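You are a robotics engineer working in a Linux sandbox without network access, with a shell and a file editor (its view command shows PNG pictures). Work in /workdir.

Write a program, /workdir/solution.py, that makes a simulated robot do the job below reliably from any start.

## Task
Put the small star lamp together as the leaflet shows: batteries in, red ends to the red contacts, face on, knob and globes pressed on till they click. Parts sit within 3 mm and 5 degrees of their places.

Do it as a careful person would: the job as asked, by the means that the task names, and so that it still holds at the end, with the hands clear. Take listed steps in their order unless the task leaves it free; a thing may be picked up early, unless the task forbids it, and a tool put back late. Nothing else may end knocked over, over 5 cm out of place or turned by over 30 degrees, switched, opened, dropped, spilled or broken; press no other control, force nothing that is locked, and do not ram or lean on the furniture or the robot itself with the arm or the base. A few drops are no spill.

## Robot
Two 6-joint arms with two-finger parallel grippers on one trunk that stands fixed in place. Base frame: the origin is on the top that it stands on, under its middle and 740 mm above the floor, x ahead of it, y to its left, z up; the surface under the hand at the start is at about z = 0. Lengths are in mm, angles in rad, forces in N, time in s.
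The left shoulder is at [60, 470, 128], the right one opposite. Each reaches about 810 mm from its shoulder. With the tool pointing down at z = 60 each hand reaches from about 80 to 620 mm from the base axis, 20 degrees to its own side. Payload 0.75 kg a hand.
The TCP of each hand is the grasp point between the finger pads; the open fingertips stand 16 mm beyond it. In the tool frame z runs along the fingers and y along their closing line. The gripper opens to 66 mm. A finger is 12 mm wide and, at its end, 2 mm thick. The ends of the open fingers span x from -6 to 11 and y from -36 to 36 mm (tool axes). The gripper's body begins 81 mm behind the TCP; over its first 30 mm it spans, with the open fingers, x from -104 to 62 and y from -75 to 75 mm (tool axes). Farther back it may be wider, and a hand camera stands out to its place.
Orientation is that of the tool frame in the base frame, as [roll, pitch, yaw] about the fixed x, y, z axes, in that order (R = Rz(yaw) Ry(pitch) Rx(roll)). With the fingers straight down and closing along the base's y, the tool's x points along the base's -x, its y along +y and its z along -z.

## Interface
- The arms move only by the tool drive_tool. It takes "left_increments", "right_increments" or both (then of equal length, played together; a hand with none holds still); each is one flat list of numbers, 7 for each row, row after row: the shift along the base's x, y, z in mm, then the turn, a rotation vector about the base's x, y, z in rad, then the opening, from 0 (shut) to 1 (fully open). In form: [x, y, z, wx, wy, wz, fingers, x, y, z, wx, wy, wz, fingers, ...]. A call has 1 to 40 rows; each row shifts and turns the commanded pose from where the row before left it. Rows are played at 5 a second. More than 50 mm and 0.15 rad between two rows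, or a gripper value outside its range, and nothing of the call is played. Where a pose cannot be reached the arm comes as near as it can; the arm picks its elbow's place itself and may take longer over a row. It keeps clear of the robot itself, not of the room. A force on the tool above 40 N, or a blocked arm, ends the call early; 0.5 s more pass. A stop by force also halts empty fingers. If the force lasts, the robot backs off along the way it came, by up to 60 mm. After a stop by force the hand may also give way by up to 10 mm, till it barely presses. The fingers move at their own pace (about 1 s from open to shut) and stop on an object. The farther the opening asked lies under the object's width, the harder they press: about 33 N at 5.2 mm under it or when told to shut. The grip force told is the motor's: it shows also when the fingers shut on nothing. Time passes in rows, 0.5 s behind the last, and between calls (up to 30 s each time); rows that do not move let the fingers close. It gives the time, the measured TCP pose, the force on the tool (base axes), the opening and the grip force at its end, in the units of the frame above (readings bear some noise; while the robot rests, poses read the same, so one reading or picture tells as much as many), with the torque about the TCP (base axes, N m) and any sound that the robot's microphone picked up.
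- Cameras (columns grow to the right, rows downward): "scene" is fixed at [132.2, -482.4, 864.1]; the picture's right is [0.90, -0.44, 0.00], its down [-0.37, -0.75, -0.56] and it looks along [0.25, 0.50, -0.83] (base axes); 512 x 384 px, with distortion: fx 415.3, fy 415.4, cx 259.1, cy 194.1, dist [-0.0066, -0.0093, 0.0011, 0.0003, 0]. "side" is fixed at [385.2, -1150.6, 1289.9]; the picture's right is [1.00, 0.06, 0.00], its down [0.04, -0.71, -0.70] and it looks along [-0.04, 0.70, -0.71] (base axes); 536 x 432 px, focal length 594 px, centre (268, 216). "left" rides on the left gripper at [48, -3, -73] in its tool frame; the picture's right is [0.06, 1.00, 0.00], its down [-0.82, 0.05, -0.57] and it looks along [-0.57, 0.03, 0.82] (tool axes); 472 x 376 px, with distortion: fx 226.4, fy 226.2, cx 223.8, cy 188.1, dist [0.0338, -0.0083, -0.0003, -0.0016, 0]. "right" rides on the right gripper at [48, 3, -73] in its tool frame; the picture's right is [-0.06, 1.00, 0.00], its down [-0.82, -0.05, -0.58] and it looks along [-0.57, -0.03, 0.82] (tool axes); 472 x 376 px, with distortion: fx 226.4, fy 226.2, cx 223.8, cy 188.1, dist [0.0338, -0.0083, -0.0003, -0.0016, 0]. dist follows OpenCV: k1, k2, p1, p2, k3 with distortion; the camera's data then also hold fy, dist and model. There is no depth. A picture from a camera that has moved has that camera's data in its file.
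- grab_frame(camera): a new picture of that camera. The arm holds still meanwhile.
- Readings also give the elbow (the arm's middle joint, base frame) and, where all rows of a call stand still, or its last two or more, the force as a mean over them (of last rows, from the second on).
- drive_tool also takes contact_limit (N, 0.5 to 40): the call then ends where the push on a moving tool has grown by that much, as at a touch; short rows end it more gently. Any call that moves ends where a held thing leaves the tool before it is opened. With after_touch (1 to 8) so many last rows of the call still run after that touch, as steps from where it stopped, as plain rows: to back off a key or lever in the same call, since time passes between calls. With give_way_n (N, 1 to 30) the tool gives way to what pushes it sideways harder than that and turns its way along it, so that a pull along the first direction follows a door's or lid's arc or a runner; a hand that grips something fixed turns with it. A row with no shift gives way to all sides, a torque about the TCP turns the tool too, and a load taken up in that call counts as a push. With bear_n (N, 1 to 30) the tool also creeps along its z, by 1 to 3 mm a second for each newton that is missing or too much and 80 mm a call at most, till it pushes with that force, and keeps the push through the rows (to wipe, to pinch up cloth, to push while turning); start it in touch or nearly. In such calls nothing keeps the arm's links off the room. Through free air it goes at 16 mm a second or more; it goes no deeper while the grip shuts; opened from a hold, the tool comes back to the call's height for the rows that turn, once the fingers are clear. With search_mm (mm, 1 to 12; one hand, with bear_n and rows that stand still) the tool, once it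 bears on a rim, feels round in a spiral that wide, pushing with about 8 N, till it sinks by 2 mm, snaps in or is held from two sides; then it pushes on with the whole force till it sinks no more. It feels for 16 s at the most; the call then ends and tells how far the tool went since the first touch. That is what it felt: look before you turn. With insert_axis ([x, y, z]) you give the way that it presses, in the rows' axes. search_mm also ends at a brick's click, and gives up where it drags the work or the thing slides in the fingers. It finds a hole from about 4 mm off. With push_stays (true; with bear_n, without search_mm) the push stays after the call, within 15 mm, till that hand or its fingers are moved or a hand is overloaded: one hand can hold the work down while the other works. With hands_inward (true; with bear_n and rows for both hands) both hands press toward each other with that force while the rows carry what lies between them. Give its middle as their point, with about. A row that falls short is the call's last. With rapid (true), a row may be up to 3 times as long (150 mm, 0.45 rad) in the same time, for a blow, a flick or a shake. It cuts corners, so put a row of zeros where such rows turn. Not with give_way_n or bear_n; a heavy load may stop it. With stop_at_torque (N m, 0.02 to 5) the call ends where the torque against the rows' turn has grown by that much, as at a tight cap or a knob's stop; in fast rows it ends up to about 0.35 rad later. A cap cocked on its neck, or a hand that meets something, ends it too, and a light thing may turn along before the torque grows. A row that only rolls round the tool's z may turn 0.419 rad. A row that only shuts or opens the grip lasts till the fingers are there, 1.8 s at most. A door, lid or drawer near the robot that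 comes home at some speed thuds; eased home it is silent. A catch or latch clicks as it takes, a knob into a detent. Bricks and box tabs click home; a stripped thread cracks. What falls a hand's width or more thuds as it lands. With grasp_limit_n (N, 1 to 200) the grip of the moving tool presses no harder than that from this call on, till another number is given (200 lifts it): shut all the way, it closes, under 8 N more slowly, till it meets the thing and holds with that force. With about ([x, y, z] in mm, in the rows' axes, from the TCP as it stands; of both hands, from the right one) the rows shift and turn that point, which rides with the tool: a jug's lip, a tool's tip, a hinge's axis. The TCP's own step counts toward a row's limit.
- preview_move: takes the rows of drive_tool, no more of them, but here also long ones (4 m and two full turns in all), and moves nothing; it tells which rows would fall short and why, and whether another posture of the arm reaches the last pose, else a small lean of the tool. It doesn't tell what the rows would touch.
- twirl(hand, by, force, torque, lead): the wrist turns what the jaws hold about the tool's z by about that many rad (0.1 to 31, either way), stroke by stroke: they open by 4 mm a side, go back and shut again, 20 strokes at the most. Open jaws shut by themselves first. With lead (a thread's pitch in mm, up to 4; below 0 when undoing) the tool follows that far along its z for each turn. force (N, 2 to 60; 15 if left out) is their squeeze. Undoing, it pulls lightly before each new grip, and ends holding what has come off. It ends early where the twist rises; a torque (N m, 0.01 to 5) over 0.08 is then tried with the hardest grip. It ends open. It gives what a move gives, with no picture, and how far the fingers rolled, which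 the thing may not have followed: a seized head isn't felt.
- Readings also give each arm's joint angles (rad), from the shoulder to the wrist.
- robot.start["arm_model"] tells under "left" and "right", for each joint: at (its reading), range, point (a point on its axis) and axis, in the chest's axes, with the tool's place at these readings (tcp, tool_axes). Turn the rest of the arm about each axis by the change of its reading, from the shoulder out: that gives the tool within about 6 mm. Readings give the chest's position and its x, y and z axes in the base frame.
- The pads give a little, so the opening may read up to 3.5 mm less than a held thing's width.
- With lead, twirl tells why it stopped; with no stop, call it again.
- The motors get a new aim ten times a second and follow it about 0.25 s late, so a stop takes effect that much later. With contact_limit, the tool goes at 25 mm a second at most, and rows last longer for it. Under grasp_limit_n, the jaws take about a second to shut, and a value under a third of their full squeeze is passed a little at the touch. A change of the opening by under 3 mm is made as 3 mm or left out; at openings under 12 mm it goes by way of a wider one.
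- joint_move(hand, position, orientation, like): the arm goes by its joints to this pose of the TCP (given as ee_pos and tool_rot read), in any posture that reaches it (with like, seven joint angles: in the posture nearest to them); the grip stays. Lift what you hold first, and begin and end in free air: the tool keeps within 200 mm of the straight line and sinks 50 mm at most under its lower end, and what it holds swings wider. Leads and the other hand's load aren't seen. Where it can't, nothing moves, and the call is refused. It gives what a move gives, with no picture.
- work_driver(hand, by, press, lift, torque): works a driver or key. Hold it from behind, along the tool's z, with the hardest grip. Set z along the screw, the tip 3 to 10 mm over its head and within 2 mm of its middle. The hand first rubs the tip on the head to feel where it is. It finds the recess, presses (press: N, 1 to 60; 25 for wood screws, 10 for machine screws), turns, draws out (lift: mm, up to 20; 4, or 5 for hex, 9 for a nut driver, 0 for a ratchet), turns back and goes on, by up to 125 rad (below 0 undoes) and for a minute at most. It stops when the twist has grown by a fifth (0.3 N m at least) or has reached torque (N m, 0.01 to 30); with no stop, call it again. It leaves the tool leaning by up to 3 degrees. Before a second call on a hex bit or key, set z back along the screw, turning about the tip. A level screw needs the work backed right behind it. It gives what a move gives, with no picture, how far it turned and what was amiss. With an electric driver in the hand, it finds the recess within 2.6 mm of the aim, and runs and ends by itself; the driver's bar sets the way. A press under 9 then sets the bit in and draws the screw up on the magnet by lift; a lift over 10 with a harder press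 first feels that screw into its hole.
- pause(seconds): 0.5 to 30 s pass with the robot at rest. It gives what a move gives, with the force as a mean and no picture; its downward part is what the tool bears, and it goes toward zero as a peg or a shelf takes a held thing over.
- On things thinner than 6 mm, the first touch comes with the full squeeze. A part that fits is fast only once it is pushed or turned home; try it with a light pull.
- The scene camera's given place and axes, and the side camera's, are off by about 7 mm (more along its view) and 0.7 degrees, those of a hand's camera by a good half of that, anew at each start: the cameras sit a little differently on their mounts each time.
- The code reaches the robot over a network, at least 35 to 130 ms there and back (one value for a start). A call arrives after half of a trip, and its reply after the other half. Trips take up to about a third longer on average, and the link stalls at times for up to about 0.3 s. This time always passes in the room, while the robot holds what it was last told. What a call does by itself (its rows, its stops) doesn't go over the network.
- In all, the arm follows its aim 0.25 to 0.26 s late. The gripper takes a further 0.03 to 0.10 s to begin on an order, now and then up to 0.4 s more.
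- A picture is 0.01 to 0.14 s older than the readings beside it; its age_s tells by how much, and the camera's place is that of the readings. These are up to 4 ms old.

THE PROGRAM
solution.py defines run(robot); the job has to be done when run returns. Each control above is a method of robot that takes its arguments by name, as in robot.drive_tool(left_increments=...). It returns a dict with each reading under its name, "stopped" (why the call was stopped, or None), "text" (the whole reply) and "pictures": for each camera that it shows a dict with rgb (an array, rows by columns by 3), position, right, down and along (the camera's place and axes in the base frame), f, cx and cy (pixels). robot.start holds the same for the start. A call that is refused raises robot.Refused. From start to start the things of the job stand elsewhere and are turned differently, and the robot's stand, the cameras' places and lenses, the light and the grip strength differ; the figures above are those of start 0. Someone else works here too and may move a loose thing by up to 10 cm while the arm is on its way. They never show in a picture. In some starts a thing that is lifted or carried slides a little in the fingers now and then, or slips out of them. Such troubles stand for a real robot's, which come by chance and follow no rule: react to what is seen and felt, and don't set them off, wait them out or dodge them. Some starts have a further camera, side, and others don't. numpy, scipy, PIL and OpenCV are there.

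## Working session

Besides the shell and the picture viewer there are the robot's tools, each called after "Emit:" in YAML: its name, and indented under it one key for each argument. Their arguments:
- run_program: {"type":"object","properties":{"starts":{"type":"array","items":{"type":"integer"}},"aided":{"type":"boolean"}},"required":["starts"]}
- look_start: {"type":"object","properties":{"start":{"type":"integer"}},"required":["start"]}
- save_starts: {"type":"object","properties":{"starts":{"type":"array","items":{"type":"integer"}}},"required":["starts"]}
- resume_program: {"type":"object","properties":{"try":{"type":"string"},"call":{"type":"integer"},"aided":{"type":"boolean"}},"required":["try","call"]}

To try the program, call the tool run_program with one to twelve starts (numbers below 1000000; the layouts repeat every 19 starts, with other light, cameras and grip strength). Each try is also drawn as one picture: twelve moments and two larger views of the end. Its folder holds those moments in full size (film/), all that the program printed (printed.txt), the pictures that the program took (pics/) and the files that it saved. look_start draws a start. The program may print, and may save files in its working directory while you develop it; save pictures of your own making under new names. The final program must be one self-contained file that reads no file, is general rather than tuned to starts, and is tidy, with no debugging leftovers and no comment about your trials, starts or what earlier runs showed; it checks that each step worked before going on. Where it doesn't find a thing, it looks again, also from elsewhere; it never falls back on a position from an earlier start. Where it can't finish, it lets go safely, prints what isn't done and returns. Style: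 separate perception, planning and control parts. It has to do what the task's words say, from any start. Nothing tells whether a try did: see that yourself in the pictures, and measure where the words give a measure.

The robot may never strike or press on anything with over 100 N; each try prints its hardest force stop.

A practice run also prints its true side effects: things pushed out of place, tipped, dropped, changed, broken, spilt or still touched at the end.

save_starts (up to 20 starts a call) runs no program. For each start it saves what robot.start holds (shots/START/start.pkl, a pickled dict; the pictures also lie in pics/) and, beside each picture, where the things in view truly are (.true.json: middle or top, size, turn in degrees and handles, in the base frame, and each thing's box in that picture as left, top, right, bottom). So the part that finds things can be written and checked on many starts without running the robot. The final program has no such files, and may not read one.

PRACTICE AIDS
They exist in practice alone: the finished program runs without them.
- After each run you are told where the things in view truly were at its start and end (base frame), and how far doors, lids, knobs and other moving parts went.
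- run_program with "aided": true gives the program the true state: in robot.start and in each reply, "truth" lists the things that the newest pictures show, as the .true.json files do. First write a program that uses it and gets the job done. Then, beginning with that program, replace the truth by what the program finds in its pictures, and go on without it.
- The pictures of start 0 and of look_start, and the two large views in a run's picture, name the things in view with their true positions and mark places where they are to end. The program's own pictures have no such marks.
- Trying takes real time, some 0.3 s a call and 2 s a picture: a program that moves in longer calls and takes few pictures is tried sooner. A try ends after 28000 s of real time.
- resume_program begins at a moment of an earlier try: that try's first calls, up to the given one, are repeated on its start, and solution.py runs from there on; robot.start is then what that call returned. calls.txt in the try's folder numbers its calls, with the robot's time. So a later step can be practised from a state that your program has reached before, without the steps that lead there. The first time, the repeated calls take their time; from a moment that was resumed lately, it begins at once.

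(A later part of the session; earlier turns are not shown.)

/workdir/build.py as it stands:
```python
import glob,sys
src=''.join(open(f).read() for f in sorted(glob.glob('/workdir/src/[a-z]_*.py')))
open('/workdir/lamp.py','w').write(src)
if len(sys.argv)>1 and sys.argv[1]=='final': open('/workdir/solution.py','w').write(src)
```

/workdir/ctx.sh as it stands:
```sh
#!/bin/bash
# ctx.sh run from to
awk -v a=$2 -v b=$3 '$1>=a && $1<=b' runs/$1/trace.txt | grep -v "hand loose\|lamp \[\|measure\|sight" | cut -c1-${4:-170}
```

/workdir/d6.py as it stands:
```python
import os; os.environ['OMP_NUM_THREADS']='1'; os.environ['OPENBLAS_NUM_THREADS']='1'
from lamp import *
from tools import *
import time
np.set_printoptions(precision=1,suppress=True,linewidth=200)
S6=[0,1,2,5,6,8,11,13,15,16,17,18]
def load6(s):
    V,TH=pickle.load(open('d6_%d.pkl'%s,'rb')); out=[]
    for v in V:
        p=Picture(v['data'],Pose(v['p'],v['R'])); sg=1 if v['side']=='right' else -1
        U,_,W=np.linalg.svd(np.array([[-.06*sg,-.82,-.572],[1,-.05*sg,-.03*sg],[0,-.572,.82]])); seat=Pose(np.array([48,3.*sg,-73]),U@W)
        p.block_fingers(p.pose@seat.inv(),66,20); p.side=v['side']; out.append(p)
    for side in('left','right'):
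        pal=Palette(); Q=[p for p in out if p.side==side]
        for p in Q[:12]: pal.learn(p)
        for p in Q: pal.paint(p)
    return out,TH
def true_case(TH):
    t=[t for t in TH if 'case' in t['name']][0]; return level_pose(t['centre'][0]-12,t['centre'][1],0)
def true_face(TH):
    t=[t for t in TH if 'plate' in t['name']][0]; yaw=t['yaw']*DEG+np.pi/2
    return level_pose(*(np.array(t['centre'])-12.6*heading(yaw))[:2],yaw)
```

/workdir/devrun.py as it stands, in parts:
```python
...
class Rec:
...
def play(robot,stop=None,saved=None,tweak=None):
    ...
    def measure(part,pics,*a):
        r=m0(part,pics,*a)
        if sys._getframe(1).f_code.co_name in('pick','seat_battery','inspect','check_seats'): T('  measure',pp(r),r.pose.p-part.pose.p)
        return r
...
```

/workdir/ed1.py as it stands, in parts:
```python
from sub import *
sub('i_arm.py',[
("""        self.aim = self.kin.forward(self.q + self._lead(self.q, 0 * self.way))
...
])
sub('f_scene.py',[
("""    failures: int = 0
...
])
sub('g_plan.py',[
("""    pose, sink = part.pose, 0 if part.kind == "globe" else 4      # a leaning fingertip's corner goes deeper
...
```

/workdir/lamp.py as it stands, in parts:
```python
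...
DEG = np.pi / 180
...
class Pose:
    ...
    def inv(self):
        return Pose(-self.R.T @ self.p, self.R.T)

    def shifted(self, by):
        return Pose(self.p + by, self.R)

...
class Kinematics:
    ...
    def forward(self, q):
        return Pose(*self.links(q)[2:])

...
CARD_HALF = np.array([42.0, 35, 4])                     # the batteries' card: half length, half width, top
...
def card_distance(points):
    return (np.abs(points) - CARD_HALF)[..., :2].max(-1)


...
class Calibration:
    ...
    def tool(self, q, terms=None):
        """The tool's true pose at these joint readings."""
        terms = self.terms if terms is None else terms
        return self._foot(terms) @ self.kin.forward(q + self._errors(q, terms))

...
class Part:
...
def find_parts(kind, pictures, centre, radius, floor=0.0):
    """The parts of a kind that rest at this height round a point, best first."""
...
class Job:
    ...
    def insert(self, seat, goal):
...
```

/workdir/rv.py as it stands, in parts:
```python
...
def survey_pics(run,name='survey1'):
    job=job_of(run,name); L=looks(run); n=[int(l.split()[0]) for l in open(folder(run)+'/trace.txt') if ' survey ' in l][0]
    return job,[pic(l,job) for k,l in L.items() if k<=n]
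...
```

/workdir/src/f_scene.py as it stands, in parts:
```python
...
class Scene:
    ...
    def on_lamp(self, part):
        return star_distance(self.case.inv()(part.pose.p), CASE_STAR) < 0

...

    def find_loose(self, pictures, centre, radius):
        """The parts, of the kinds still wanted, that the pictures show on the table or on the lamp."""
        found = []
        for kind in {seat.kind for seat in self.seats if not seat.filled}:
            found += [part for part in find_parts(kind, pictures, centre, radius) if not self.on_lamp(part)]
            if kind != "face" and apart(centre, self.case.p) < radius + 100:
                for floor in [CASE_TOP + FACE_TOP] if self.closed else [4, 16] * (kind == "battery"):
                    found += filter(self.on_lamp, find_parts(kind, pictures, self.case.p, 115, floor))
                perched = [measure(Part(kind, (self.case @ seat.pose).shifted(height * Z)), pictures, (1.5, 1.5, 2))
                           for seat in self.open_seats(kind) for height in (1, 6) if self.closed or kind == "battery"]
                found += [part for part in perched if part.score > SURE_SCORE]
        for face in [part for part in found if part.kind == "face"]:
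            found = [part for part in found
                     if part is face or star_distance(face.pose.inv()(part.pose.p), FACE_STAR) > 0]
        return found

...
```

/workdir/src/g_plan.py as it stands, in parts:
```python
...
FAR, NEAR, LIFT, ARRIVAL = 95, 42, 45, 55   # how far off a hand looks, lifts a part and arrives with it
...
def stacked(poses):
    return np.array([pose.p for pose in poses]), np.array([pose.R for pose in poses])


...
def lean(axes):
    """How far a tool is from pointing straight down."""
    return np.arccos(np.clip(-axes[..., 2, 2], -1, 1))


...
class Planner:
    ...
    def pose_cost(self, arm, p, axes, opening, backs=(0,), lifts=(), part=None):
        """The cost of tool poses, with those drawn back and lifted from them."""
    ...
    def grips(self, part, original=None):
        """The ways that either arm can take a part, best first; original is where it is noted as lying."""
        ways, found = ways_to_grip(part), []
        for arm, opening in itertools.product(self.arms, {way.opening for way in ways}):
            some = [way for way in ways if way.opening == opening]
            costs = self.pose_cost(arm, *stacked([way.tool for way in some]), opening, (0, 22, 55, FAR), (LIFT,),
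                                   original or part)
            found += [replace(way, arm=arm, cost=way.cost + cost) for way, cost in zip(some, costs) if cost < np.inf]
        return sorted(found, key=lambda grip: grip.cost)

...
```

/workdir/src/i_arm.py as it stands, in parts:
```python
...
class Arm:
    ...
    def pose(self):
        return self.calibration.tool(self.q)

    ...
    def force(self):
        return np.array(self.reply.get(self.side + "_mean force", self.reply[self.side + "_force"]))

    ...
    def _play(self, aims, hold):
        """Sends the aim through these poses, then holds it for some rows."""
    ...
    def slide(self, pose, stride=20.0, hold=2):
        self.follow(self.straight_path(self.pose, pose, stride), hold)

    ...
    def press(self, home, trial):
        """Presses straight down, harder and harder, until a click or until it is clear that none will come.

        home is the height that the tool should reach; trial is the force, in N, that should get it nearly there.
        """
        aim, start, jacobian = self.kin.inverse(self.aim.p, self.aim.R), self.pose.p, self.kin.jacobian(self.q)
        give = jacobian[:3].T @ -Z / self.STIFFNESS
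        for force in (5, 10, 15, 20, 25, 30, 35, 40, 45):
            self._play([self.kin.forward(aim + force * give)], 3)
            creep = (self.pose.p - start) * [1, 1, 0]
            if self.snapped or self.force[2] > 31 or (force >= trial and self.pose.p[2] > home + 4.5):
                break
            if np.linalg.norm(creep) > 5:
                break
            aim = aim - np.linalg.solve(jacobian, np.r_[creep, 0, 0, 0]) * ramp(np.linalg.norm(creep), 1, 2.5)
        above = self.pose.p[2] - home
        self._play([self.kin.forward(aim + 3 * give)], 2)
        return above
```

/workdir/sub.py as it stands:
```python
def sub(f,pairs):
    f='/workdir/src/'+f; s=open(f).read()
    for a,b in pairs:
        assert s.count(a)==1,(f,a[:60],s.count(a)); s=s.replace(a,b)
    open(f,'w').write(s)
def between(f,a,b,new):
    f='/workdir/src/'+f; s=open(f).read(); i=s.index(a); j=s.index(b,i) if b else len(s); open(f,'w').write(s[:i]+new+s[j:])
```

```bash
cd /workdir; python3 - <<'E'
from sub import *
sub('i_arm.py',[
("""            self._play([self.kin.forward(aim + force * give)], 3)
            creep = (self.pose.p - start) * [1, 1, 0]
            if self.snapped or self.force[2] > 31 or (force >= trial and self.pose.p[2] > home + 4.5):
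                break
            if np.linalg.norm(creep) > 5:
                break
""","""            last_push = self.snapped
            self._play([self.kin.forward(aim + force * give)], 3)
            creep = (self.pose.p - start) * [1, 1, 0]
            blocked = force >= trial and self.pose.p[2] > home + 4.5
            if last_push or blocked or self.force[2] > 31 or np.linalg.norm(creep) > 5:
                break
"""),
("""harder and harder, until a click or until it is clear that none will come.""","""harder and harder, until just past a click or until none is to be hoped for."""),
])
E
python3 build.py; ls runs/019_start34/*.gz; grep -n survey runs/019_start34/trace.txt | cut -c1-60
cat > solution.py <<'E'
import sys; sys.path.insert(0,'/workdir')
import devrun, numpy as np
def tweak(job):
    A=devrun.Arm; p0=A.press; n=[0]
    def press(a,home,trial):
        n[0]+=1
        if n[0]<=2:
            a.slide(a.pose.shifted(np.array([0,0,-1.5]))); return 1.0
        return p0(a,home,trial)
    A.press=press
def run(robot): devrun.play(robot,saved='/workdir/runs/019_start34/survey3.pkl.gz',tweak=tweak)
E
```

```text
runs/019_start34/end.pkl.gz
runs/019_start34/survey1.pkl.gz
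runs/019_start34/survey2.pkl.gz
runs/019_start34/survey3.pkl.gz
21:97 survey [293.6  23.3   0. ] 450 f(258,303,0.4 0.56) g(2
268:613 survey [344.9   6.9  54.5] 190 g(298,-238,13.9 L 0.4
282:644 survey [109.7 216.7  13.9] 60 g(298,-238,13.9 L 0.43
```

Emit:
resume_program:
  try: "019_start34"
  call: 644

```text
start 34: the program ran to its end; ended at 1281 s after 212 calls; force stops 1, the hardest at 40 N; side effects: none; picture: runs/023_start34/film.png
truly, at the start (base frame, mm): star face plate middle [268.0, 314.0, 10.0], turned 0.0 degrees; battery middle [212.0, -148.0, 7.0], turned -177.0 degrees; battery middle [564.0, -258.0, 7.0], turned 170.0 degrees; lamp globe middle [309.0, -239.0, 13.0], turned -23.0 degrees; lamp globe middle [104.0, -204.0, 13.0], turned -17.0 degrees; lamp globe middle [293.0, -169.0, 17.0], turned 111.0 degrees; lamp globe middle [249.0, -245.0, 13.0], turned 15.0 degrees; lamp globe middle [517.0, -170.0, 13.0], turned 87.0 degrees; lamp globe middle [31.0, -207.0, 13.0], turned -14.0 degrees; dimmer knob middle [138.0, -131.0, 7.0], turned 155.0 degrees; cinnamon tin middle [308.0, -335.0, 43.0], turned -124.0 degrees; poppy seeds tin middle [388.0, -335.0, 43.0], turned -107.0 degrees; mace tin middle [308.0, -415.0, 43.0], turned -90.0 degrees; thyme tin middle [388.0, -415.0, 43.0], turned -73.0 degrees; pepper mill barrel middle [358.0, 590.0, 46.0], turned 90.0 degrees; cloves tin middle [228.0, -335.0, 43.0], turned -56.0 degrees
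truly, at the end (base frame, mm): star face plate middle [315.0, 17.0, 40.0], turned -88.0 degrees; battery middle [322.0, 18.0, 17.0], turned -88.0 degrees; battery middle [280.0, 16.0, 18.0], turned -89.0 degrees; lamp globe middle [322.0, 90.0, 68.0], turned 109.0 degrees; lamp globe middle [301.0, 17.0, 68.0], turned -166.0 degrees; lamp globe middle [327.0, -54.0, 68.0], turned 113.0 degrees; lamp globe middle [238.0, 59.0, 68.0], turned 78.0 degrees; lamp globe middle [377.0, 20.0, 68.0], turned -151.0 degrees; lamp globe middle [241.0, -30.0, 68.0], turned -43.0 degrees; dimmer knob middle [258.0, 15.0, 45.0], turned 156.0 degrees; mace tin middle [308.0, -415.0, 43.0], turned -90.0 degrees; thyme tin middle [388.0, -415.0, 43.0], turned -73.0 degrees; cinnamon tin middle [308.0, -335.0, 43.0], turned -124.0 degrees; paprika tin middle [228.0, -415.0, 43.0], turned -107.0 degrees; poppy seeds tin middle [388.0, -335.0, 43.0], turned -107.0 degrees; salt mill head middle [323.0, 505.0, 20.0], turned 90.0 degrees
64 a globe didn't click
212 the lamp is together
calls 212 pics 40 cpu 14 real 151 MB 172
```

```bash
cd /workdir; ./ctx.sh 023_start34 30 135 220; cat > solution.py <<'E'
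import sys; sys.path.insert(0,'/workdir')
import devrun
def run(robot): devrun.play(robot)
E
```

```text
38   settle [0.7 0.1 0.5] [ 0.1 -0.1 -0.2]
39   fingers 0 26.2
40   hand tight [ 4.1  0.1 11.1] [-0.4  0.1 -0. ] [-0. -0. -0.] 1.00
48   settle [ 0.2 -0.6 -1.2] [0.1 0.1 0.1]
61   settle [-0.6  0.  -1.6] [ 0.2  0.2 -0.1]
64 >> a globe didn't click
66 MOVE g(312,93,72.2 1.00) left -30/0 o44 c0.1 -> put [130.  150.   20.2] -107/0 c7.8
68   track g(312,93,72.2 0.52) [-0.2 -0.1 -0. ]
77   settle [-0.6  0.1 -0.1] [ 0.1 -0.2 -0.4]
78   fingers 0 26.2
79   hand tight [ 2.8  0.1 10.6] [-0.   0.1 -0. ] [-0. -0. -0.] 0.94
86   settle [-0.5 -1.2 -0.7] [-0.2 -0.1 -0.1]
90 MOVE g(129,148,20.2 1.00) left -105/0 o44 c0.0 -> SEAT [368.3  23.6  71.2] -57/0 c0.1
92   track g(129,148,20.2 0.49) [ 0.4 -0.3  0. ]
98   settle [-0.3  0.6 -0.4] [-0.2 -0.  -0.1]
99   fingers 0 26.2
100   hand tight [ 3.1  0.1 10.8] [-0.6  0.1 -0. ] [-0. -0. -0.] 0.95
112   settle [-0.   0.5  1.1] [-0.2 -0.1 -0.3]
116   ! drive_tool None snap 
118   press above -0.8 True
120   route left 3
125 MOVE g(298,-238,13.9 L 0.43) right 51/14 o42 c1.8 -> put [100.   90.   13.9] -59/14 c36.3
128   track g(298,-238,13.9 L 0.59) [-0.1  0.1  0. ]
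```

Emit:
run_program:
  starts: [55,41,42,43,44,45,46]

```text
start 55: the program ran to its end; ended at 1254 s after 831 calls; force stops 0; side effects: none; picture: runs/024_start55/film.png
truly, at the start (base frame, mm): star face plate middle [319.0, 353.0, 10.0], turned -60.0 degrees; battery middle [514.0, -144.0, 7.0], turned -107.0 degrees; battery middle [571.0, -136.0, 7.0], turned -177.0 degrees; lamp globe middle [328.0, -208.0, 13.0], turned 65.0 degrees; lamp globe middle [279.0, -134.0, 13.0], turned 160.0 degrees; lamp globe middle [74.0, -100.0, 13.0], turned 74.0 degrees; lamp globe middle [80.0, -194.0, 13.0], turned 132.0 degrees; lamp globe middle [158.0, -217.0, 13.0], turned -177.0 degrees; lamp globe middle [341.0, -104.0, 13.0], turned -133.0 degrees; dimmer knob middle [513.0, -265.0, 7.0], turned 8.0 degrees; cinnamon tin middle [308.0, -285.0, 43.0], turned -124.0 degrees; poppy seeds tin middle [388.0, -285.0, 43.0], turned -107.0 degrees; cloves tin middle [228.0, -285.0, 43.0], turned -56.0 degrees; battery card middle [426.0, -155.0, 6.0], turned -90.0 degrees; star lamp case middle [315.0, 70.0, 29.0], turned -90.0 degrees; mace tin middle [308.0, -365.0, 43.0], turned -90.0 degrees
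truly, at the end (base frame, mm): star face plate middle [314.0, 66.0, 40.0], turned -90.0 degrees; battery middle [280.0, 67.0, 17.0], turned -90.0 degrees; battery middle [322.0, 67.0, 17.0], turned -90.0 degrees; lamp globe middle [377.0, 67.0, 68.0], turned -91.0 degrees; lamp globe middle [325.0, 139.0, 68.0], turned -91.0 degrees; lamp globe middle [240.0, 22.0, 68.0], turned 107.0 degrees; lamp globe middle [240.0, 112.0, 68.0], turned 166.0 degrees; lamp globe middle [325.0, -6.0, 68.0], turned 29.0 degrees; lamp globe middle [301.0, 67.0, 68.0], turned -136.0 degrees; dimmer knob middle [258.0, 67.0, 45.0], turned -174.0 degrees; mace tin middle [308.0, -365.0, 43.0], turned -90.0 degrees; thyme tin middle [388.0, -365.0, 43.0], turned -73.0 degrees; paprika tin middle [228.0, -365.0, 43.0], turned -107.0 degrees; short divider middle [395.0, -514.0, 27.0], turned -90.0 degrees; salt mill head middle [323.0, 555.0, 20.0], turned 90.0 degrees; cinnamon tin middle [308.0, -285.0, 43.0], turned -124.0 degrees
478 a globe wouldn't go on
831 the lamp is together
calls 831 pics 197 cpu 122 real 907 MB 416

start 41: the program ran to its end; ended at 1000 s after 663 calls; force stops 0; side effects: none; picture: runs/024_start41/film.png
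truly, at the start (base frame, mm): star face plate middle [377.0, 347.0, 10.0], turned 92.0 degrees; battery middle [521.0, -112.0, 7.0], turned -48.0 degrees; battery middle [241.0, -149.0, 7.0], turned -33.0 degrees; lamp globe middle [95.0, -84.0, 13.0], turned 153.0 degrees; lamp globe middle [116.0, -155.0, 13.0], turned -123.0 degrees; lamp globe middle [315.0, -105.0, 13.0], turned 74.0 degrees; lamp globe middle [116.0, -241.0, 13.0], turned 162.0 degrees; lamp globe middle [312.0, -217.0, 13.0], turned 134.0 degrees; lamp globe middle [519.0, -186.0, 13.0], turned 24.0 degrees; dimmer knob middle [335.0, -152.0, 7.0], turned -5.0 degrees; star lamp case middle [315.0, 70.0, 29.0], turned -90.0 degrees; cinnamon tin middle [308.0, -285.0, 43.0], turned -124.0 degrees; cloves tin middle [228.0, -285.0, 43.0], turned -56.0 degrees; poppy seeds tin middle [388.0, -285.0, 43.0], turned -107.0 degrees; battery card middle [426.0, -155.0, 6.0], turned -90.0 degrees; mace tin middle [308.0, -365.0, 43.0], turned -90.0 degrees
truly, at the end (base frame, mm): star face plate middle [311.0, 74.0, 40.0], turned -89.0 degrees; battery middle [320.0, 74.0, 17.0], turned -89.0 degrees; battery middle [278.0, 74.0, 17.0], turned -91.0 degrees; lamp globe middle [237.0, 118.0, 68.0], turned -39.0 degrees; lamp globe middle [322.0, 147.0, 68.0], turned -120.0 degrees; lamp globe middle [238.0, 29.0, 68.0], turned 92.0 degrees; lamp globe middle [323.0, 2.0, 68.0], turned 49.0 degrees; lamp globe middle [299.0, 74.0, 68.0], turned 168.0 degrees; lamp globe middle [375.0, 75.0, 68.0], turned -117.0 degrees; dimmer knob middle [256.0, 74.0, 45.0], turned 9.0 degrees; mace tin middle [308.0, -365.0, 43.0], turned -90.0 degrees; thyme tin middle [388.0, -365.0, 43.0], turned -73.0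 degrees; short divider middle [395.0, -514.0, 27.0], turned -90.0 degrees; paprika tin middle [228.0, -365.0, 43.0], turned -107.0 degrees; short divider middle [433.0, -514.0, 27.0], turned -90.0 degrees; cinnamon tin middle [308.0, -285.0, 43.0], turned -124.0 degrees
663 the lamp is together
calls 663 pics 153 cpu 105 real 742 MB 417

start 42: the program ran to its end; ended at 986 s after 640 calls; force stops 0; side effects: none; picture: runs/024_start42/film.png
truly, at the start (base frame, mm): star face plate middle [303.0, 268.0, 10.0], turned -177.0 degrees; battery middle [254.0, -263.0, 7.0], turned 175.0 degrees; battery middle [274.0, -213.0, 7.0], turned 8.0 degrees; lamp globe middle [130.0, -188.0, 13.0], turned -94.0 degrees; lamp globe middle [196.0, -259.0, 13.0], turned 175.0 degrees; lamp globe middle [319.0, -311.0, 13.0], turned -67.0 degrees; lamp globe middle [469.0, -184.0, 13.0], turned -20.0 degrees; lamp globe middle [100.0, -263.0, 13.0], turned -134.0 degrees; lamp globe middle [344.0, -226.0, 13.0], turned -180.0 degrees; dimmer knob middle [548.0, -248.0, 7.0], turned -72.0 degrees; star lamp case middle [315.0, -30.0, 29.0], turned -90.0 degrees; cinnamon tin middle [308.0, -385.0, 43.0], turned -124.0 degrees; poppy seeds tin middle [388.0, -385.0, 43.0], turned -107.0 degrees; battery card middle [426.0, -255.0, 6.0], turned -90.0 degrees; cloves tin middle [228.0, -385.0, 43.0], turned -56.0 degrees; leaflet middle [619.0, 2.0, 133.0], turned -86.0 degrees
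truly, at the end (base frame, mm): star face plate middle [314.0, -35.0, 40.0], turned -92.0 degrees; battery middle [280.0, -35.0, 17.0], turned -91.0 degrees; battery middle [322.0, -35.0, 17.0], turned -90.0 degrees; lamp globe middle [302.0, -35.0, 68.0], turned 74.0 degrees; lamp globe middle [324.0, -108.0, 68.0], turned 77.0 degrees; lamp globe middle [239.0, -78.0, 68.0], turned 40.0 degrees; lamp globe middle [378.0, -36.0, 68.0], turned 73.0 degrees; lamp globe middle [241.0, 11.0, 68.0], turned 121.0 degrees; lamp globe middle [326.0, 37.0, 68.0], turned -123.0 degrees; dimmer knob middle [259.0, -34.0, 45.0], turned 61.0 degrees; mace tin middle [308.0, -465.0, 43.0], turned -90.0 degrees; cinnamon tin middle [308.0, -385.0, 43.0], turned -124.0 degrees; thyme tin middle [388.0, -465.0, 43.0], turned -73.0 degrees; poppy seeds tin middle [388.0, -385.0, 43.0], turned -107.0 degrees; salt mill head middle [323.0, 455.0, 20.0], turned 90.0 degrees; paprika tin middle [228.0, -465.0, 43.0], turned -107.0 degrees
640 the lamp is together
calls 640 pics 152 cpu 100 real 729 MB 418

start 43: the program ran to its end; ended at 959 s after 628 calls; force stops 0; side effects: none; picture: runs/024_start43/film.png
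truly, at the start (base frame, mm): star face plate middle [287.0, 348.0, 10.0], turned -94.0 degrees; battery middle [109.0, -89.0, 7.0], turned -57.0 degrees; battery middle [503.0, -143.0, 7.0], turned 82.0 degrees; lamp globe middle [221.0, -147.0, 13.0], turned -168.0 degrees; lamp globe middle [141.0, -146.0, 13.0], turned 84.0 degrees; lamp globe middle [5.0, -108.0, 13.0], turned -58.0 degrees; lamp globe middle [278.0, -195.0, 13.0], turned 84.0 degrees; lamp globe middle [332.0, -96.0, 13.0], turned 42.0 degrees; lamp globe middle [538.0, -224.0, 13.0], turned -28.0 degrees; dimmer knob middle [476.0, -265.0, 7.0], turned -167.0 degrees; star lamp case middle [315.0, 70.0, 29.0], turned -90.0 degrees; cinnamon tin middle [308.0, -285.0, 43.0], turned -124.0 degrees; poppy seeds tin middle [388.0, -285.0, 43.0], turned -107.0 degrees; cloves tin middle [228.0, -285.0, 43.0], turned -56.0 degrees; leaflet middle [572.0, 116.0, 133.0], turned -87.0 degrees; battery card middle [426.0, -155.0, 6.0], turned -90.0 degrees
truly, at the end (base frame, mm): star face plate middle [316.0, 66.0, 40.0], turned -89.0 degrees; battery middle [324.0, 66.0, 17.0], turned -90.0 degrees; battery middle [282.0, 66.0, 17.0], turned -90.0 degrees; lamp globe middle [303.0, 66.0, 68.0], turned -115.0 degrees; lamp globe middle [327.0, -6.0, 68.0], turned 107.0 degrees; lamp globe middle [241.0, 110.0, 68.0], turned -123.0 degrees; lamp globe middle [379.0, 67.0, 68.0], turned -133.0 degrees; lamp globe middle [242.0, 21.0, 68.0], turned 120.0 degrees; lamp globe middle [326.0, 138.0, 68.0], turned -136.0 degrees; dimmer knob middle [260.0, 65.0, 45.0], turned 29.0 degrees; mace tin middle [308.0, -365.0, 43.0], turned -90.0 degrees; thyme tin middle [388.0, -365.0, 43.0], turned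 -73.0 degrees; paprika tin middle [228.0, -365.0, 43.0], turned -107.0 degrees; short divider middle [395.0, -514.0, 27.0], turned -90.0 degrees; cinnamon tin middle [308.0, -285.0, 43.0], turned -124.0 degrees; salt mill head middle [323.0, 555.0, 20.0], turned 90.0 degrees
628 the lamp is together
calls 628 pics 147 cpu 101 real 736 MB 416

start 44: the program ran to its end; ended at 975 s after 636 calls; force stops 0; side effects: none; picture: runs/024_start44/film.png
truly, at the start (base frame, mm): star face plate middle [314.0, 252.0, 10.0], turned 2.0 degrees; battery middle [455.0, -280.0, 7.0], turned 175.0 degrees; battery middle [517.0, -336.0, 7.0], turned 97.0 degrees; lamp globe middle [140.0, -185.0, 13.0], turned 147.0 degrees; lamp globe middle [262.0, -294.0, 13.0], turned 112.0 degrees; lamp globe middle [256.0, -199.0, 13.0], turned 95.0 degrees; lamp globe middle [111.0, -252.0, 13.0], turned 32.0 degrees; lamp globe middle [340.0, -242.0, 13.0], turned -138.0 degrees; lamp globe middle [541.0, -273.0, 13.0], turned -151.0 degrees; dimmer knob middle [195.0, -179.0, 7.0], turned 62.0 degrees; poppy seeds tin middle [388.0, -385.0, 43.0], turned -107.0 degrees; cinnamon tin middle [308.0, -385.0, 43.0], turned -124.0 degrees; star lamp case middle [315.0, -30.0, 29.0], turned -90.0 degrees; thyme tin middle [388.0, -465.0, 43.0], turned -73.0 degrees; mace tin middle [308.0, -465.0, 43.0], turned -90.0 degrees; cloves tin middle [228.0, -385.0, 43.0], turned -56.0 degrees
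truly, at the end (base frame, mm): star face plate middle [315.0, -36.0, 40.0], turned -90.0 degrees; lamp globe middle [378.0, -35.0, 68.0], turned -91.0 degrees; lamp globe middle [240.0, -79.0, 68.0], turned 76.0 degrees; lamp globe middle [302.0, -35.0, 68.0], turned -87.0 degrees; lamp globe middle [326.0, 37.0, 68.0], turned -46.0 degrees; lamp globe middle [241.0, 10.0, 68.0], turned 66.0 degrees; lamp globe middle [325.0, -107.0, 68.0], turned 115.0 degrees; dimmer knob middle [259.0, -35.0, 45.0], turned 61.0 degrees; mace tin middle [308.0, -465.0, 43.0], turned -90.0 degrees; cinnamon tin middle [308.0, -385.0, 43.0], turned -124.0 degrees; thyme tin middle [388.0, -465.0, 43.0], turned -73.0 degrees; poppy seeds tin middle [388.0, -385.0, 43.0], turned -107.0 degrees; salt mill head middle [323.0, 455.0, 20.0], turned 90.0 degrees; pepper mill barrel middle [358.0, 540.0, 46.0], turned 90.0 degrees; paprika tin middle [228.0, -465.0, 43.0], turned -107.0 degrees; cloves tin middle [228.0, -385.0, 43.0], turned -56.0 degrees
144 a battery doesn't lie as it did
636 the lamp is together
calls 636 pics 158 cpu 105 real 736 MB 416

start 45: the program ran to its end; ended at 932 s after 590 calls; force stops 0; side effects: none; picture: runs/024_start45/film.png
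truly, at the start (base frame, mm): star face plate middle [262.0, 252.0, 10.0], turned -60.0 degrees; battery middle [221.0, -297.0, 7.0], turned -140.0 degrees; battery middle [493.0, -217.0, 7.0], turned -28.0 degrees; lamp globe middle [241.0, -227.0, 13.0], turned -152.0 degrees; lamp globe middle [339.0, -319.0, 13.0], turned -94.0 degrees; lamp globe middle [87.0, -170.0, 13.0], turned -31.0 degrees; lamp globe middle [6.0, -269.0, 13.0], turned -166.0 degrees; lamp globe middle [120.0, -233.0, 13.0], turned -17.0 degrees; lamp globe middle [323.0, -185.0, 13.0], turned -70.0 degrees; dimmer knob middle [509.0, -294.0, 7.0], turned 157.0 degrees; pepper mill barrel middle [358.0, 540.0, 46.0], turned 90.0 degrees; salt mill head middle [323.0, 455.0, 20.0], turned 90.0 degrees; knurled top nut middle [283.0, 545.0, 9.0], turned 90.0 degrees; mill spindle middle [373.0, 675.0, 79.0], turned -90.0 degrees; drive plate middle [218.0, 475.0, 6.0], turned 90.0 degrees; salt grinding ring middle [218.0, 550.0, 7.0], turned 90.0 degrees
truly, at the end (base frame, mm): star face plate middle [314.0, -37.0, 40.0], turned -90.0 degrees; battery middle [322.0, -36.0, 17.0], turned -89.0 degrees; battery middle [280.0, -36.0, 17.0], turned -90.0 degrees; lamp globe middle [240.0, -81.0, 68.0], turned 105.0 degrees; lamp globe middle [239.0, 8.0, 68.0], turned 46.0 degrees; lamp globe middle [325.0, -108.0, 68.0], turned -164.0 degrees; lamp globe middle [301.0, -36.0, 68.0], turned -131.0 degrees; lamp globe middle [324.0, 36.0, 68.0], turned -46.0 degrees; lamp globe middle [377.0, -36.0, 68.0], turned -53.0 degrees; dimmer knob middle [258.0, -36.0, 45.0], turned -139.0 degrees; mace tin middle [308.0, -465.0, 43.0], turned -90.0 degrees; cinnamon tin middle [308.0, -385.0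, 43.0], turned -124.0 degrees; thyme tin middle [388.0, -465.0, 43.0], turned -73.0 degrees; poppy seeds tin middle [388.0, -385.0, 43.0], turned -107.0 degrees; salt mill head middle [323.0, 455.0, 20.0], turned 90.0 degrees; pepper mill barrel middle [358.0, 540.0, 46.0], turned 90.0 degrees
590 the lamp is together
calls 590 pics 147 cpu 99 real 721 MB 416

start 46: the program ran to its end; ended at 1064 s after 675 calls; force stops 0; side effects: none; picture: runs/024_start46/film.png
truly, at the start (base frame, mm): star face plate middle [202.0, 265.0, 10.0], turned -9.0 degrees; battery middle [522.0, -311.0, 7.0], turned 61.0 degrees; battery middle [365.0, -253.0, 11.0], turned 75.0 degrees; lamp globe middle [113.0, -193.0, 13.0], turned 73.0 degrees; lamp globe middle [288.0, -224.0, 13.0], turned 34.0 degrees; lamp globe middle [38.0, -274.0, 13.0], turned -49.0 degrees; lamp globe middle [212.0, -256.0, 13.0], turned 89.0 degrees; lamp globe middle [161.0, -261.0, 13.0], turned -28.0 degrees; lamp globe middle [460.0, -360.0, 13.0], turned 12.0 degrees; dimmer knob middle [386.0, -198.0, 7.0], turned 113.0 degrees; pepper mill barrel middle [358.0, 540.0, 46.0], turned 90.0 degrees; poppy seeds tin middle [388.0, -385.0, 43.0], turned -107.0 degrees; cinnamon tin middle [308.0, -385.0, 43.0], turned -124.0 degrees; salt mill head middle [323.0, 455.0, 20.0], turned 90.0 degrees; thyme tin middle [388.0, -465.0, 43.0], turned -73.0 degrees; mace tin middle [308.0, -465.0, 43.0], turned -90.0 degrees
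truly, at the end (base frame, mm): star face plate middle [315.0, -29.0, 40.0], turned -88.0 degrees; battery middle [281.0, -30.0, 17.0], turned -89.0 degrees; battery middle [323.0, -29.0, 17.0], turned -89.0 degrees; lamp globe middle [302.0, -30.0, 68.0], turned 92.0 degrees; lamp globe middle [242.0, -76.0, 68.0], turned 43.0 degrees; lamp globe middle [327.0, -101.0, 68.0], turned 73.0 degrees; lamp globe middle [240.0, 14.0, 68.0], turned -113.0 degrees; lamp globe middle [324.0, 43.0, 68.0], turned -44.0 degrees; lamp globe middle [378.0, -28.0, 68.0], turned 42.0 degrees; dimmer knob middle [259.0, -31.0, 45.0], turned 161.0 degrees; mace tin middle [308.0, -465.0, 43.0], turned -90.0 degrees; cinnamon tin middle [308.0, -385.0, 43.0], turned -124.0 degrees; thyme tin middle [388.0, -465.0, 43.0], turned -73.0 degrees; poppy seeds tin middle [388.0, -385.0, 43.0], turned -107.0 degrees; salt mill head middle [323.0, 455.0, 20.0], turned 90.0 degrees; pepper mill barrel middle [358.0, 540.0, 46.0], turned 90.0 degrees
154 the fingers missed a battery
675 the lamp is together
calls 675 pics 163 cpu 109 real 760 MB 415
```

```bash
cd /workdir; ./ctx.sh 024_start55 440 530 160; echo; ./ctx.sh 024_start46 138 185 200; echo; ./ctx.sh 024_start44 138 152 200; python3 u3.py 024; python3 rv.py 024_start46 142 144 146 154 159 162
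```

```text
441   track g(129,-59,20.2 0.50) [0.1 0.7 0. ]
448   settle [-0.2  0.3 -0.2] [ 0.1  0.1 -0.1]
449   fingers 0 25.7
450   hand tight [ 3.2  0.2 10.3] [ 0.5  0.2 -0. ] [-0.  0.  0.] 0.41
455   SLID [ 0.1 -0.1  1.8] [-0. -0. -0.]
465   settle [-1.1  0.2 -1.2] [ 0.3  0.3 -0.4]
470   press above 7.5 False
473   settle [-0.1 -0.7  0.4] [-0.1 -0.2 -0.1]
478   press above 7.9 False
478 >> a globe wouldn't go on
484   settle [0.7 0.8 0.3] [ 0.4 -0.1  0.1]
494 survey [129.3 -60.4  20.2] 60 g(330,-211,13.9 L 0.58) g(279,-133,13.9 L 0.33) g(338,-104,13.9 L 0.19) g(125,-61,20.2 0.49)
497 MOVE g(125,-61,20.2 0.49) left -14/0 o44 c0.1 -> SEAT [240.7 108.   71.2] -60/0 c0.1
499   track g(126,-61,20.2 0.49) [ 0.1 -0.5  0. ]
509   settle [-0.  -0.4  0.5] [-0.2 -0.1 -0.2]
510   fingers 0 26.0
511   hand tight [ 3.3 -0.2 10.2] [ 0.1 -0.2 -0. ] [0. 0. 0.] 0.73
520   settle [0.3 0.1 0.1] [0.2 0.  0.1]
525   ! drive_tool None snap 
527   press above -0.7 True

139 MOVE b(364,-253,7.0 0.37) right 76/0 o30 c23.8 -> put [ 520. -270.    7.] 29/0 c32.1
142   track b(363,-251,7.0 0.51) [-1.2  1.7  0. ]
152   settle [-0.2  0.5  0.4] [-0.   0.1 -0.1]
153   fingers 0 20.4
154 >> the fingers missed a battery
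161 survey [ 364.1 -251.4    7. ] 100 g(114,-193,13.9 L 0.63) g(33,-275,13.9 L 0.58) f(198,253,-1.1 0.58) g(213,-255,13.9 L 0.57) g(458,-363,13.9 L 0.56) g(157,-262,13.9 L 0.56) g(287,-227,13.9 L 0.58
163 MOVE b(362,-253,7.0 0.49) right 165/0 o66 c28.8 -> SEAT [322.4 -29.6  17. ] 0/0 c29.0
165   track b(361,-252,7.0 0.52) [-0.9  0.9  0. ]
171   settle [ 0.4 -0.  -0.7] [-0.2  0.  -0.2]
172   fingers 0 48.8
173   hand tight [ 3.6  0.3 14.5] [-0.5  0.3 -0. ] [-0.5  0.   0.4] 0.90
183   settle [0.2 0.2 0.4] [0.  0.  0.5]
184   settle [0.3 0.8 1.4] [-0.1  0.  -0.1]

139 MOVE b(520,-333,7.0 0.47) right 7/12 o66 c0.7 -> SEAT [325.  -28.3  17. ] -179/0 c0.9
142   track b(520,-333,7.0 0.47) [-0.5  0.   0. ]
144   track None 
144 >> a battery doesn't lie as it did
b 14 [2.3 3.2 3.6 3.8 3.9] mean radial -1.4375423393798958
k 7 [1.1 1.3 1.7 1.9 1.9] mean radial -0.39219213370479294
g 44 [0.8 1.2 1.7 2.5 2.9] mean radial 0.004008311826361646
024_start43 321 g r R539 rad [4.7 2.8 2.8 3.  2.5 2.5] tan [0.8 1.4 1.2 1.2 1.5 1.5] F [ 7.  9. 15. 20. 24.] True
024_start55 470 g l R475 rad [2.3 2.5 2.4 2.3] tan [0.6 0.7 1.2 1.2] F [13. 18. 22.] False
024_start41 657 g l R509 rad [-0.5 -1.4 -2.6 -2.3 -2.2 -1.8 -1.8] tan [0.5 0.9 1.3 1.3 1.1 1.4 1.3] F [-1. -0.  7. 11. 15. 19.] True
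024_start55 612 g l R429 rad [ 0.1 -1.  -1.  -1.  -0.9 -1.1] tan [0.9 0.9 0.9 1.1 1.3 1.3] F [ 5.  9. 14. 17. 22.] True
024_start42 563 g r R437 rad [-0.3 -0.8 -0.8 -0.9 -0.7 -0.8] tan [-0.7 -1.3 -1.5 -1.5 -1.4 -1.5] F [ 6. 12. 14. 20. 24.] True
024_start55 694 g l R517 rad [-0.5 -1.  -1.2 -1.2 -1.2 -1.2] tan [-0.5  0.7  0.8  0.9  1.1  1. ] F [ 6. 11. 14. 18. 22.] True
024_start44 547 g r R545 rad [-0.4 -0.7 -2.5 -2.7 -2.3 -1.5 -1.5] tan [ 0.4  0.5 -0.2 -0.1 -0.2  0.1  0.3] F [ 1.  1.  6. 11. 16. 21.] True
024_start44 377 g r R517 rad [1.  0.6 0.5 1.1 1.4] tan [0.4 0.8 0.8 0.8 0.6] F [ 5. 10. 16. 21.] True
024_start46 584 g r R547 rad [-0.2 -0.8 -1.  -1.2 -1.3 -1.2] tan [0.3 1.1 1.2 1.1 0.5 0.5] F [ 6. 12. 17. 18. 21.] True
024_start41 327 g r R538 rad [1.  1.  1.1 1.3 1.3] tan [ 0.1  0.2  0.3 -0.4 -0.3] F [10. 16. 16. 21.] True
024_start44 630 g l R510 rad [-0.6 -1.1 -1.2 -1.3 -1.3 -1.3] tan [0.9 0.9 0.8 0.8 0.4 0.4] F [ 5.  9. 15. 18. 24.] True
024_start46 669 g l R506 rad [-0.2 -0.  -0.5 -0.5 -0.3 -0.2] tan [1.3 1.2 1.4 1.3 1.1 1.1] F [ 6.  8. 13. 17. 22.] True
024_start44 478 g r R457 rad [1.  0.9 0.6 0.6 0.9 0.9] tan [0.3 0.4 0.4 0.4 0.6 0.6] F [ 9. 12. 17. 19. 26.] True
024_start42 494 g r R542 rad [0.5 0.5 0.6 0.6 1.1 1.1] tan [-0.   0.2  0.3  0.3 -0.   0.1] F [ 7. 10. 16. 21. 23.] True

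024_start55 470 g l R475 rad [2.3 2.5 2.4 2.3] tan [0.6 0.7 1.2 1.2] F [13. 18. 22.] False
024_start55 478 g l R476 rad [0.3 0.4 0.3 0.4] tan [-0.8 -0.8 -0.5 -0.3] F [15. 19. 22.] False
```

View /workdir/v/a.png

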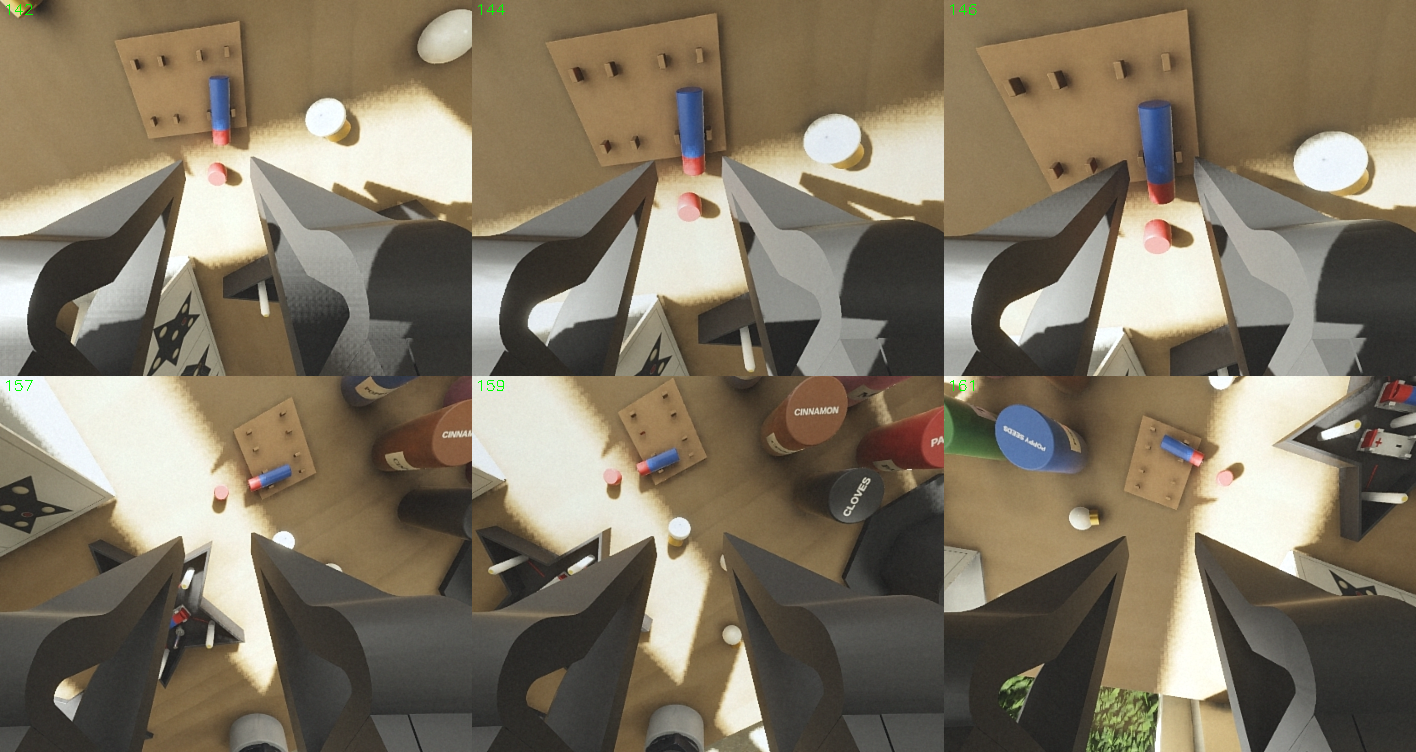

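```bash
cd /workdir; cat s8.py; python3 - <<'E'
from sub import *
sub('f_scene.py',[
("""            found += [part for part in find_parts(kind, pictures, centre, radius) if not self.on_lamp(part)]
""","""            found += [self.grounded(part, pictures) for part in find_parts(kind, pictures, centre, radius)
                      if not self.on_lamp(part)]
"""),
("""    def find_loose(self""",'''    def grounded(self, part, pictures):
        """The part, measured anew at the card's height if it lies on the card."""
        if self.card and part.kind != "face" and card_distance(self.card.inv()(part.pose.p)) < 0:
            raised = Part(part.kind, part.pose.shifted((CARD_HALF[2] - part.floor) * Z))
            return max(part, measure(raised, pictures, (2.5, 2.5, 0.3)), key=lambda one: one.score * (1 + one.floor / 16))
        return part

    def find_loose(self'''),
])
sub('g_plan.py',[
("""        for arm, opening in itertools.product(self.arms, {way.opening for way in ways}):
            some = [way for way in ways if way.opening == opening]
            costs = self.pose_cost(arm, *stacked([way.tool for way in some]), opening, (0, 22, 55, FAR), (LIFT,),
                                   original or part)
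""","""        for arm, (opening, width) in itertools.product(self.arms, {(way.opening, way.width) for way in ways}):
            some = [way for way in ways if way.opening == opening]
            tools = stacked([way.tool for way in some])
            costs = np.maximum(self.pose_cost(arm, *tools, opening, (0, 22, 55, FAR), (LIFT,), original or part),
                               self.pose_cost(arm, *tools, width, part=original or part))
"""),
])
E
python3 build.py; cat > u4.py <<'E'
import sys
from rv import *
np.set_printoptions(precision=1,suppress=True,linewidth=200)
for run in sys.argv[1:]:
    job,P=survey_pics(run); s=job.scene
    print(run,'card',s.card.p if s.card else None)
    for part in s.parts:
        if s.card and card_distance(s.card.inv()(part.pose.p))<8:
            r=measure(Part(part.kind,part.pose.shifted((4-part.floor)*Z)),P,(2.5,2.5,0.3))
            print('  ',part.kind,card_distance(s.card.inv()(part.pose.p)).round(1),part.pose.p,round(part.score,2),'->',r.pose.p,round(r.score,2), s.grounded(part,P).pose.p)
            part.pose=s.grounded(part,P).pose
            for g in job.planner.grips(part)[:3]: print('      ',g.arm.side,g.opening,round(g.cost,1),round(lean(g.tool.R)/DEG))
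E
python3 u4.py 024_start46 019_start34 019_start33 019_start35 019_start37 019_start38 019_start40 018_start23 018_start25 018_start28 018_start29 018_start30 018_start31 018_start32
```

```text
from rv import *
import sys
KN={'battery':'battery','dimmer knob':'knob','lamp globe':'globe'}
def report(tag,sc,TH):
    T=[t for t in TH if t['name'] in KN]; out=[]
    for p in sc.parts:
        d=min([apart(t['centre'],p.pose.p) for t in T if KN[t['name']]==p.kind] or [0])
        out.append('%s%.2f'%(p.kind[0].upper() if p.kind=='globe' and not p.lying else p.kind[0],p.score)+('' if d<22 else '@%d,%d,%d'%tuple(p.pose.p)))
    print(tag,len(sc.parts),*out)
def layout(s):
    TH=[]; on=False
    for l in open('layouts.txt'):
        if not l.startswith(' '): on=int(l.split()[0])==s%19
        elif on: TH.append(dict(name=l.split('[')[0].strip(),centre=eval('['+l.split('[')[1].split(']')[0]+']')))
    return TH
if __name__=='__main__':
    for run in sys.argv[1:]:
        job,P=survey_pics(run); sc=job.scene; sc.parts=[]; t0=time.time(); sc.note(sc.find_loose(P,sc.case.p,450),[])
        report(run+' %.0fs'%(time.time()-t0),sc,layout(int(folder(run).split('start')[1])))
024_start46 card [ 381.8 -275.    -0. ]
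   battery -16.8 [ 364.3 -253.6    7. ] 0.37 -> [ 363.2 -253.4   11. ] 0.35 [ 363.2 -253.4   11. ]
       right 66 14.8 24
       right 66 18.1 24
       right 66 18.7 12
019_start34 card [ 417.  -201.6   -0.1]
019_start33 card [ 423.4 -257.8   -0.3]
019_start35 card [ 418.5 -103.8   -0.2]
019_start37 card [ 425.5 -251.8   -0.2]
019_start38 card [ 433.  -251.1   -0.2]
019_start40 card [ 422.4 -253.6   -0.1]
018_start23 card [ 431.2 -256.6   -0.1]
018_start25 card [ 432.9 -209.8   -0.1]
018_start28 card [ 424.2 -156.5   -0. ]
018_start29 card [ 422.7 -258.4   -0.1]
018_start30 card [ 422.7 -261.8    0.1]
018_start31 card [ 428.6 -265.7   -0.2]
018_start32 card [ 424.5 -254.8   -0.2]
```

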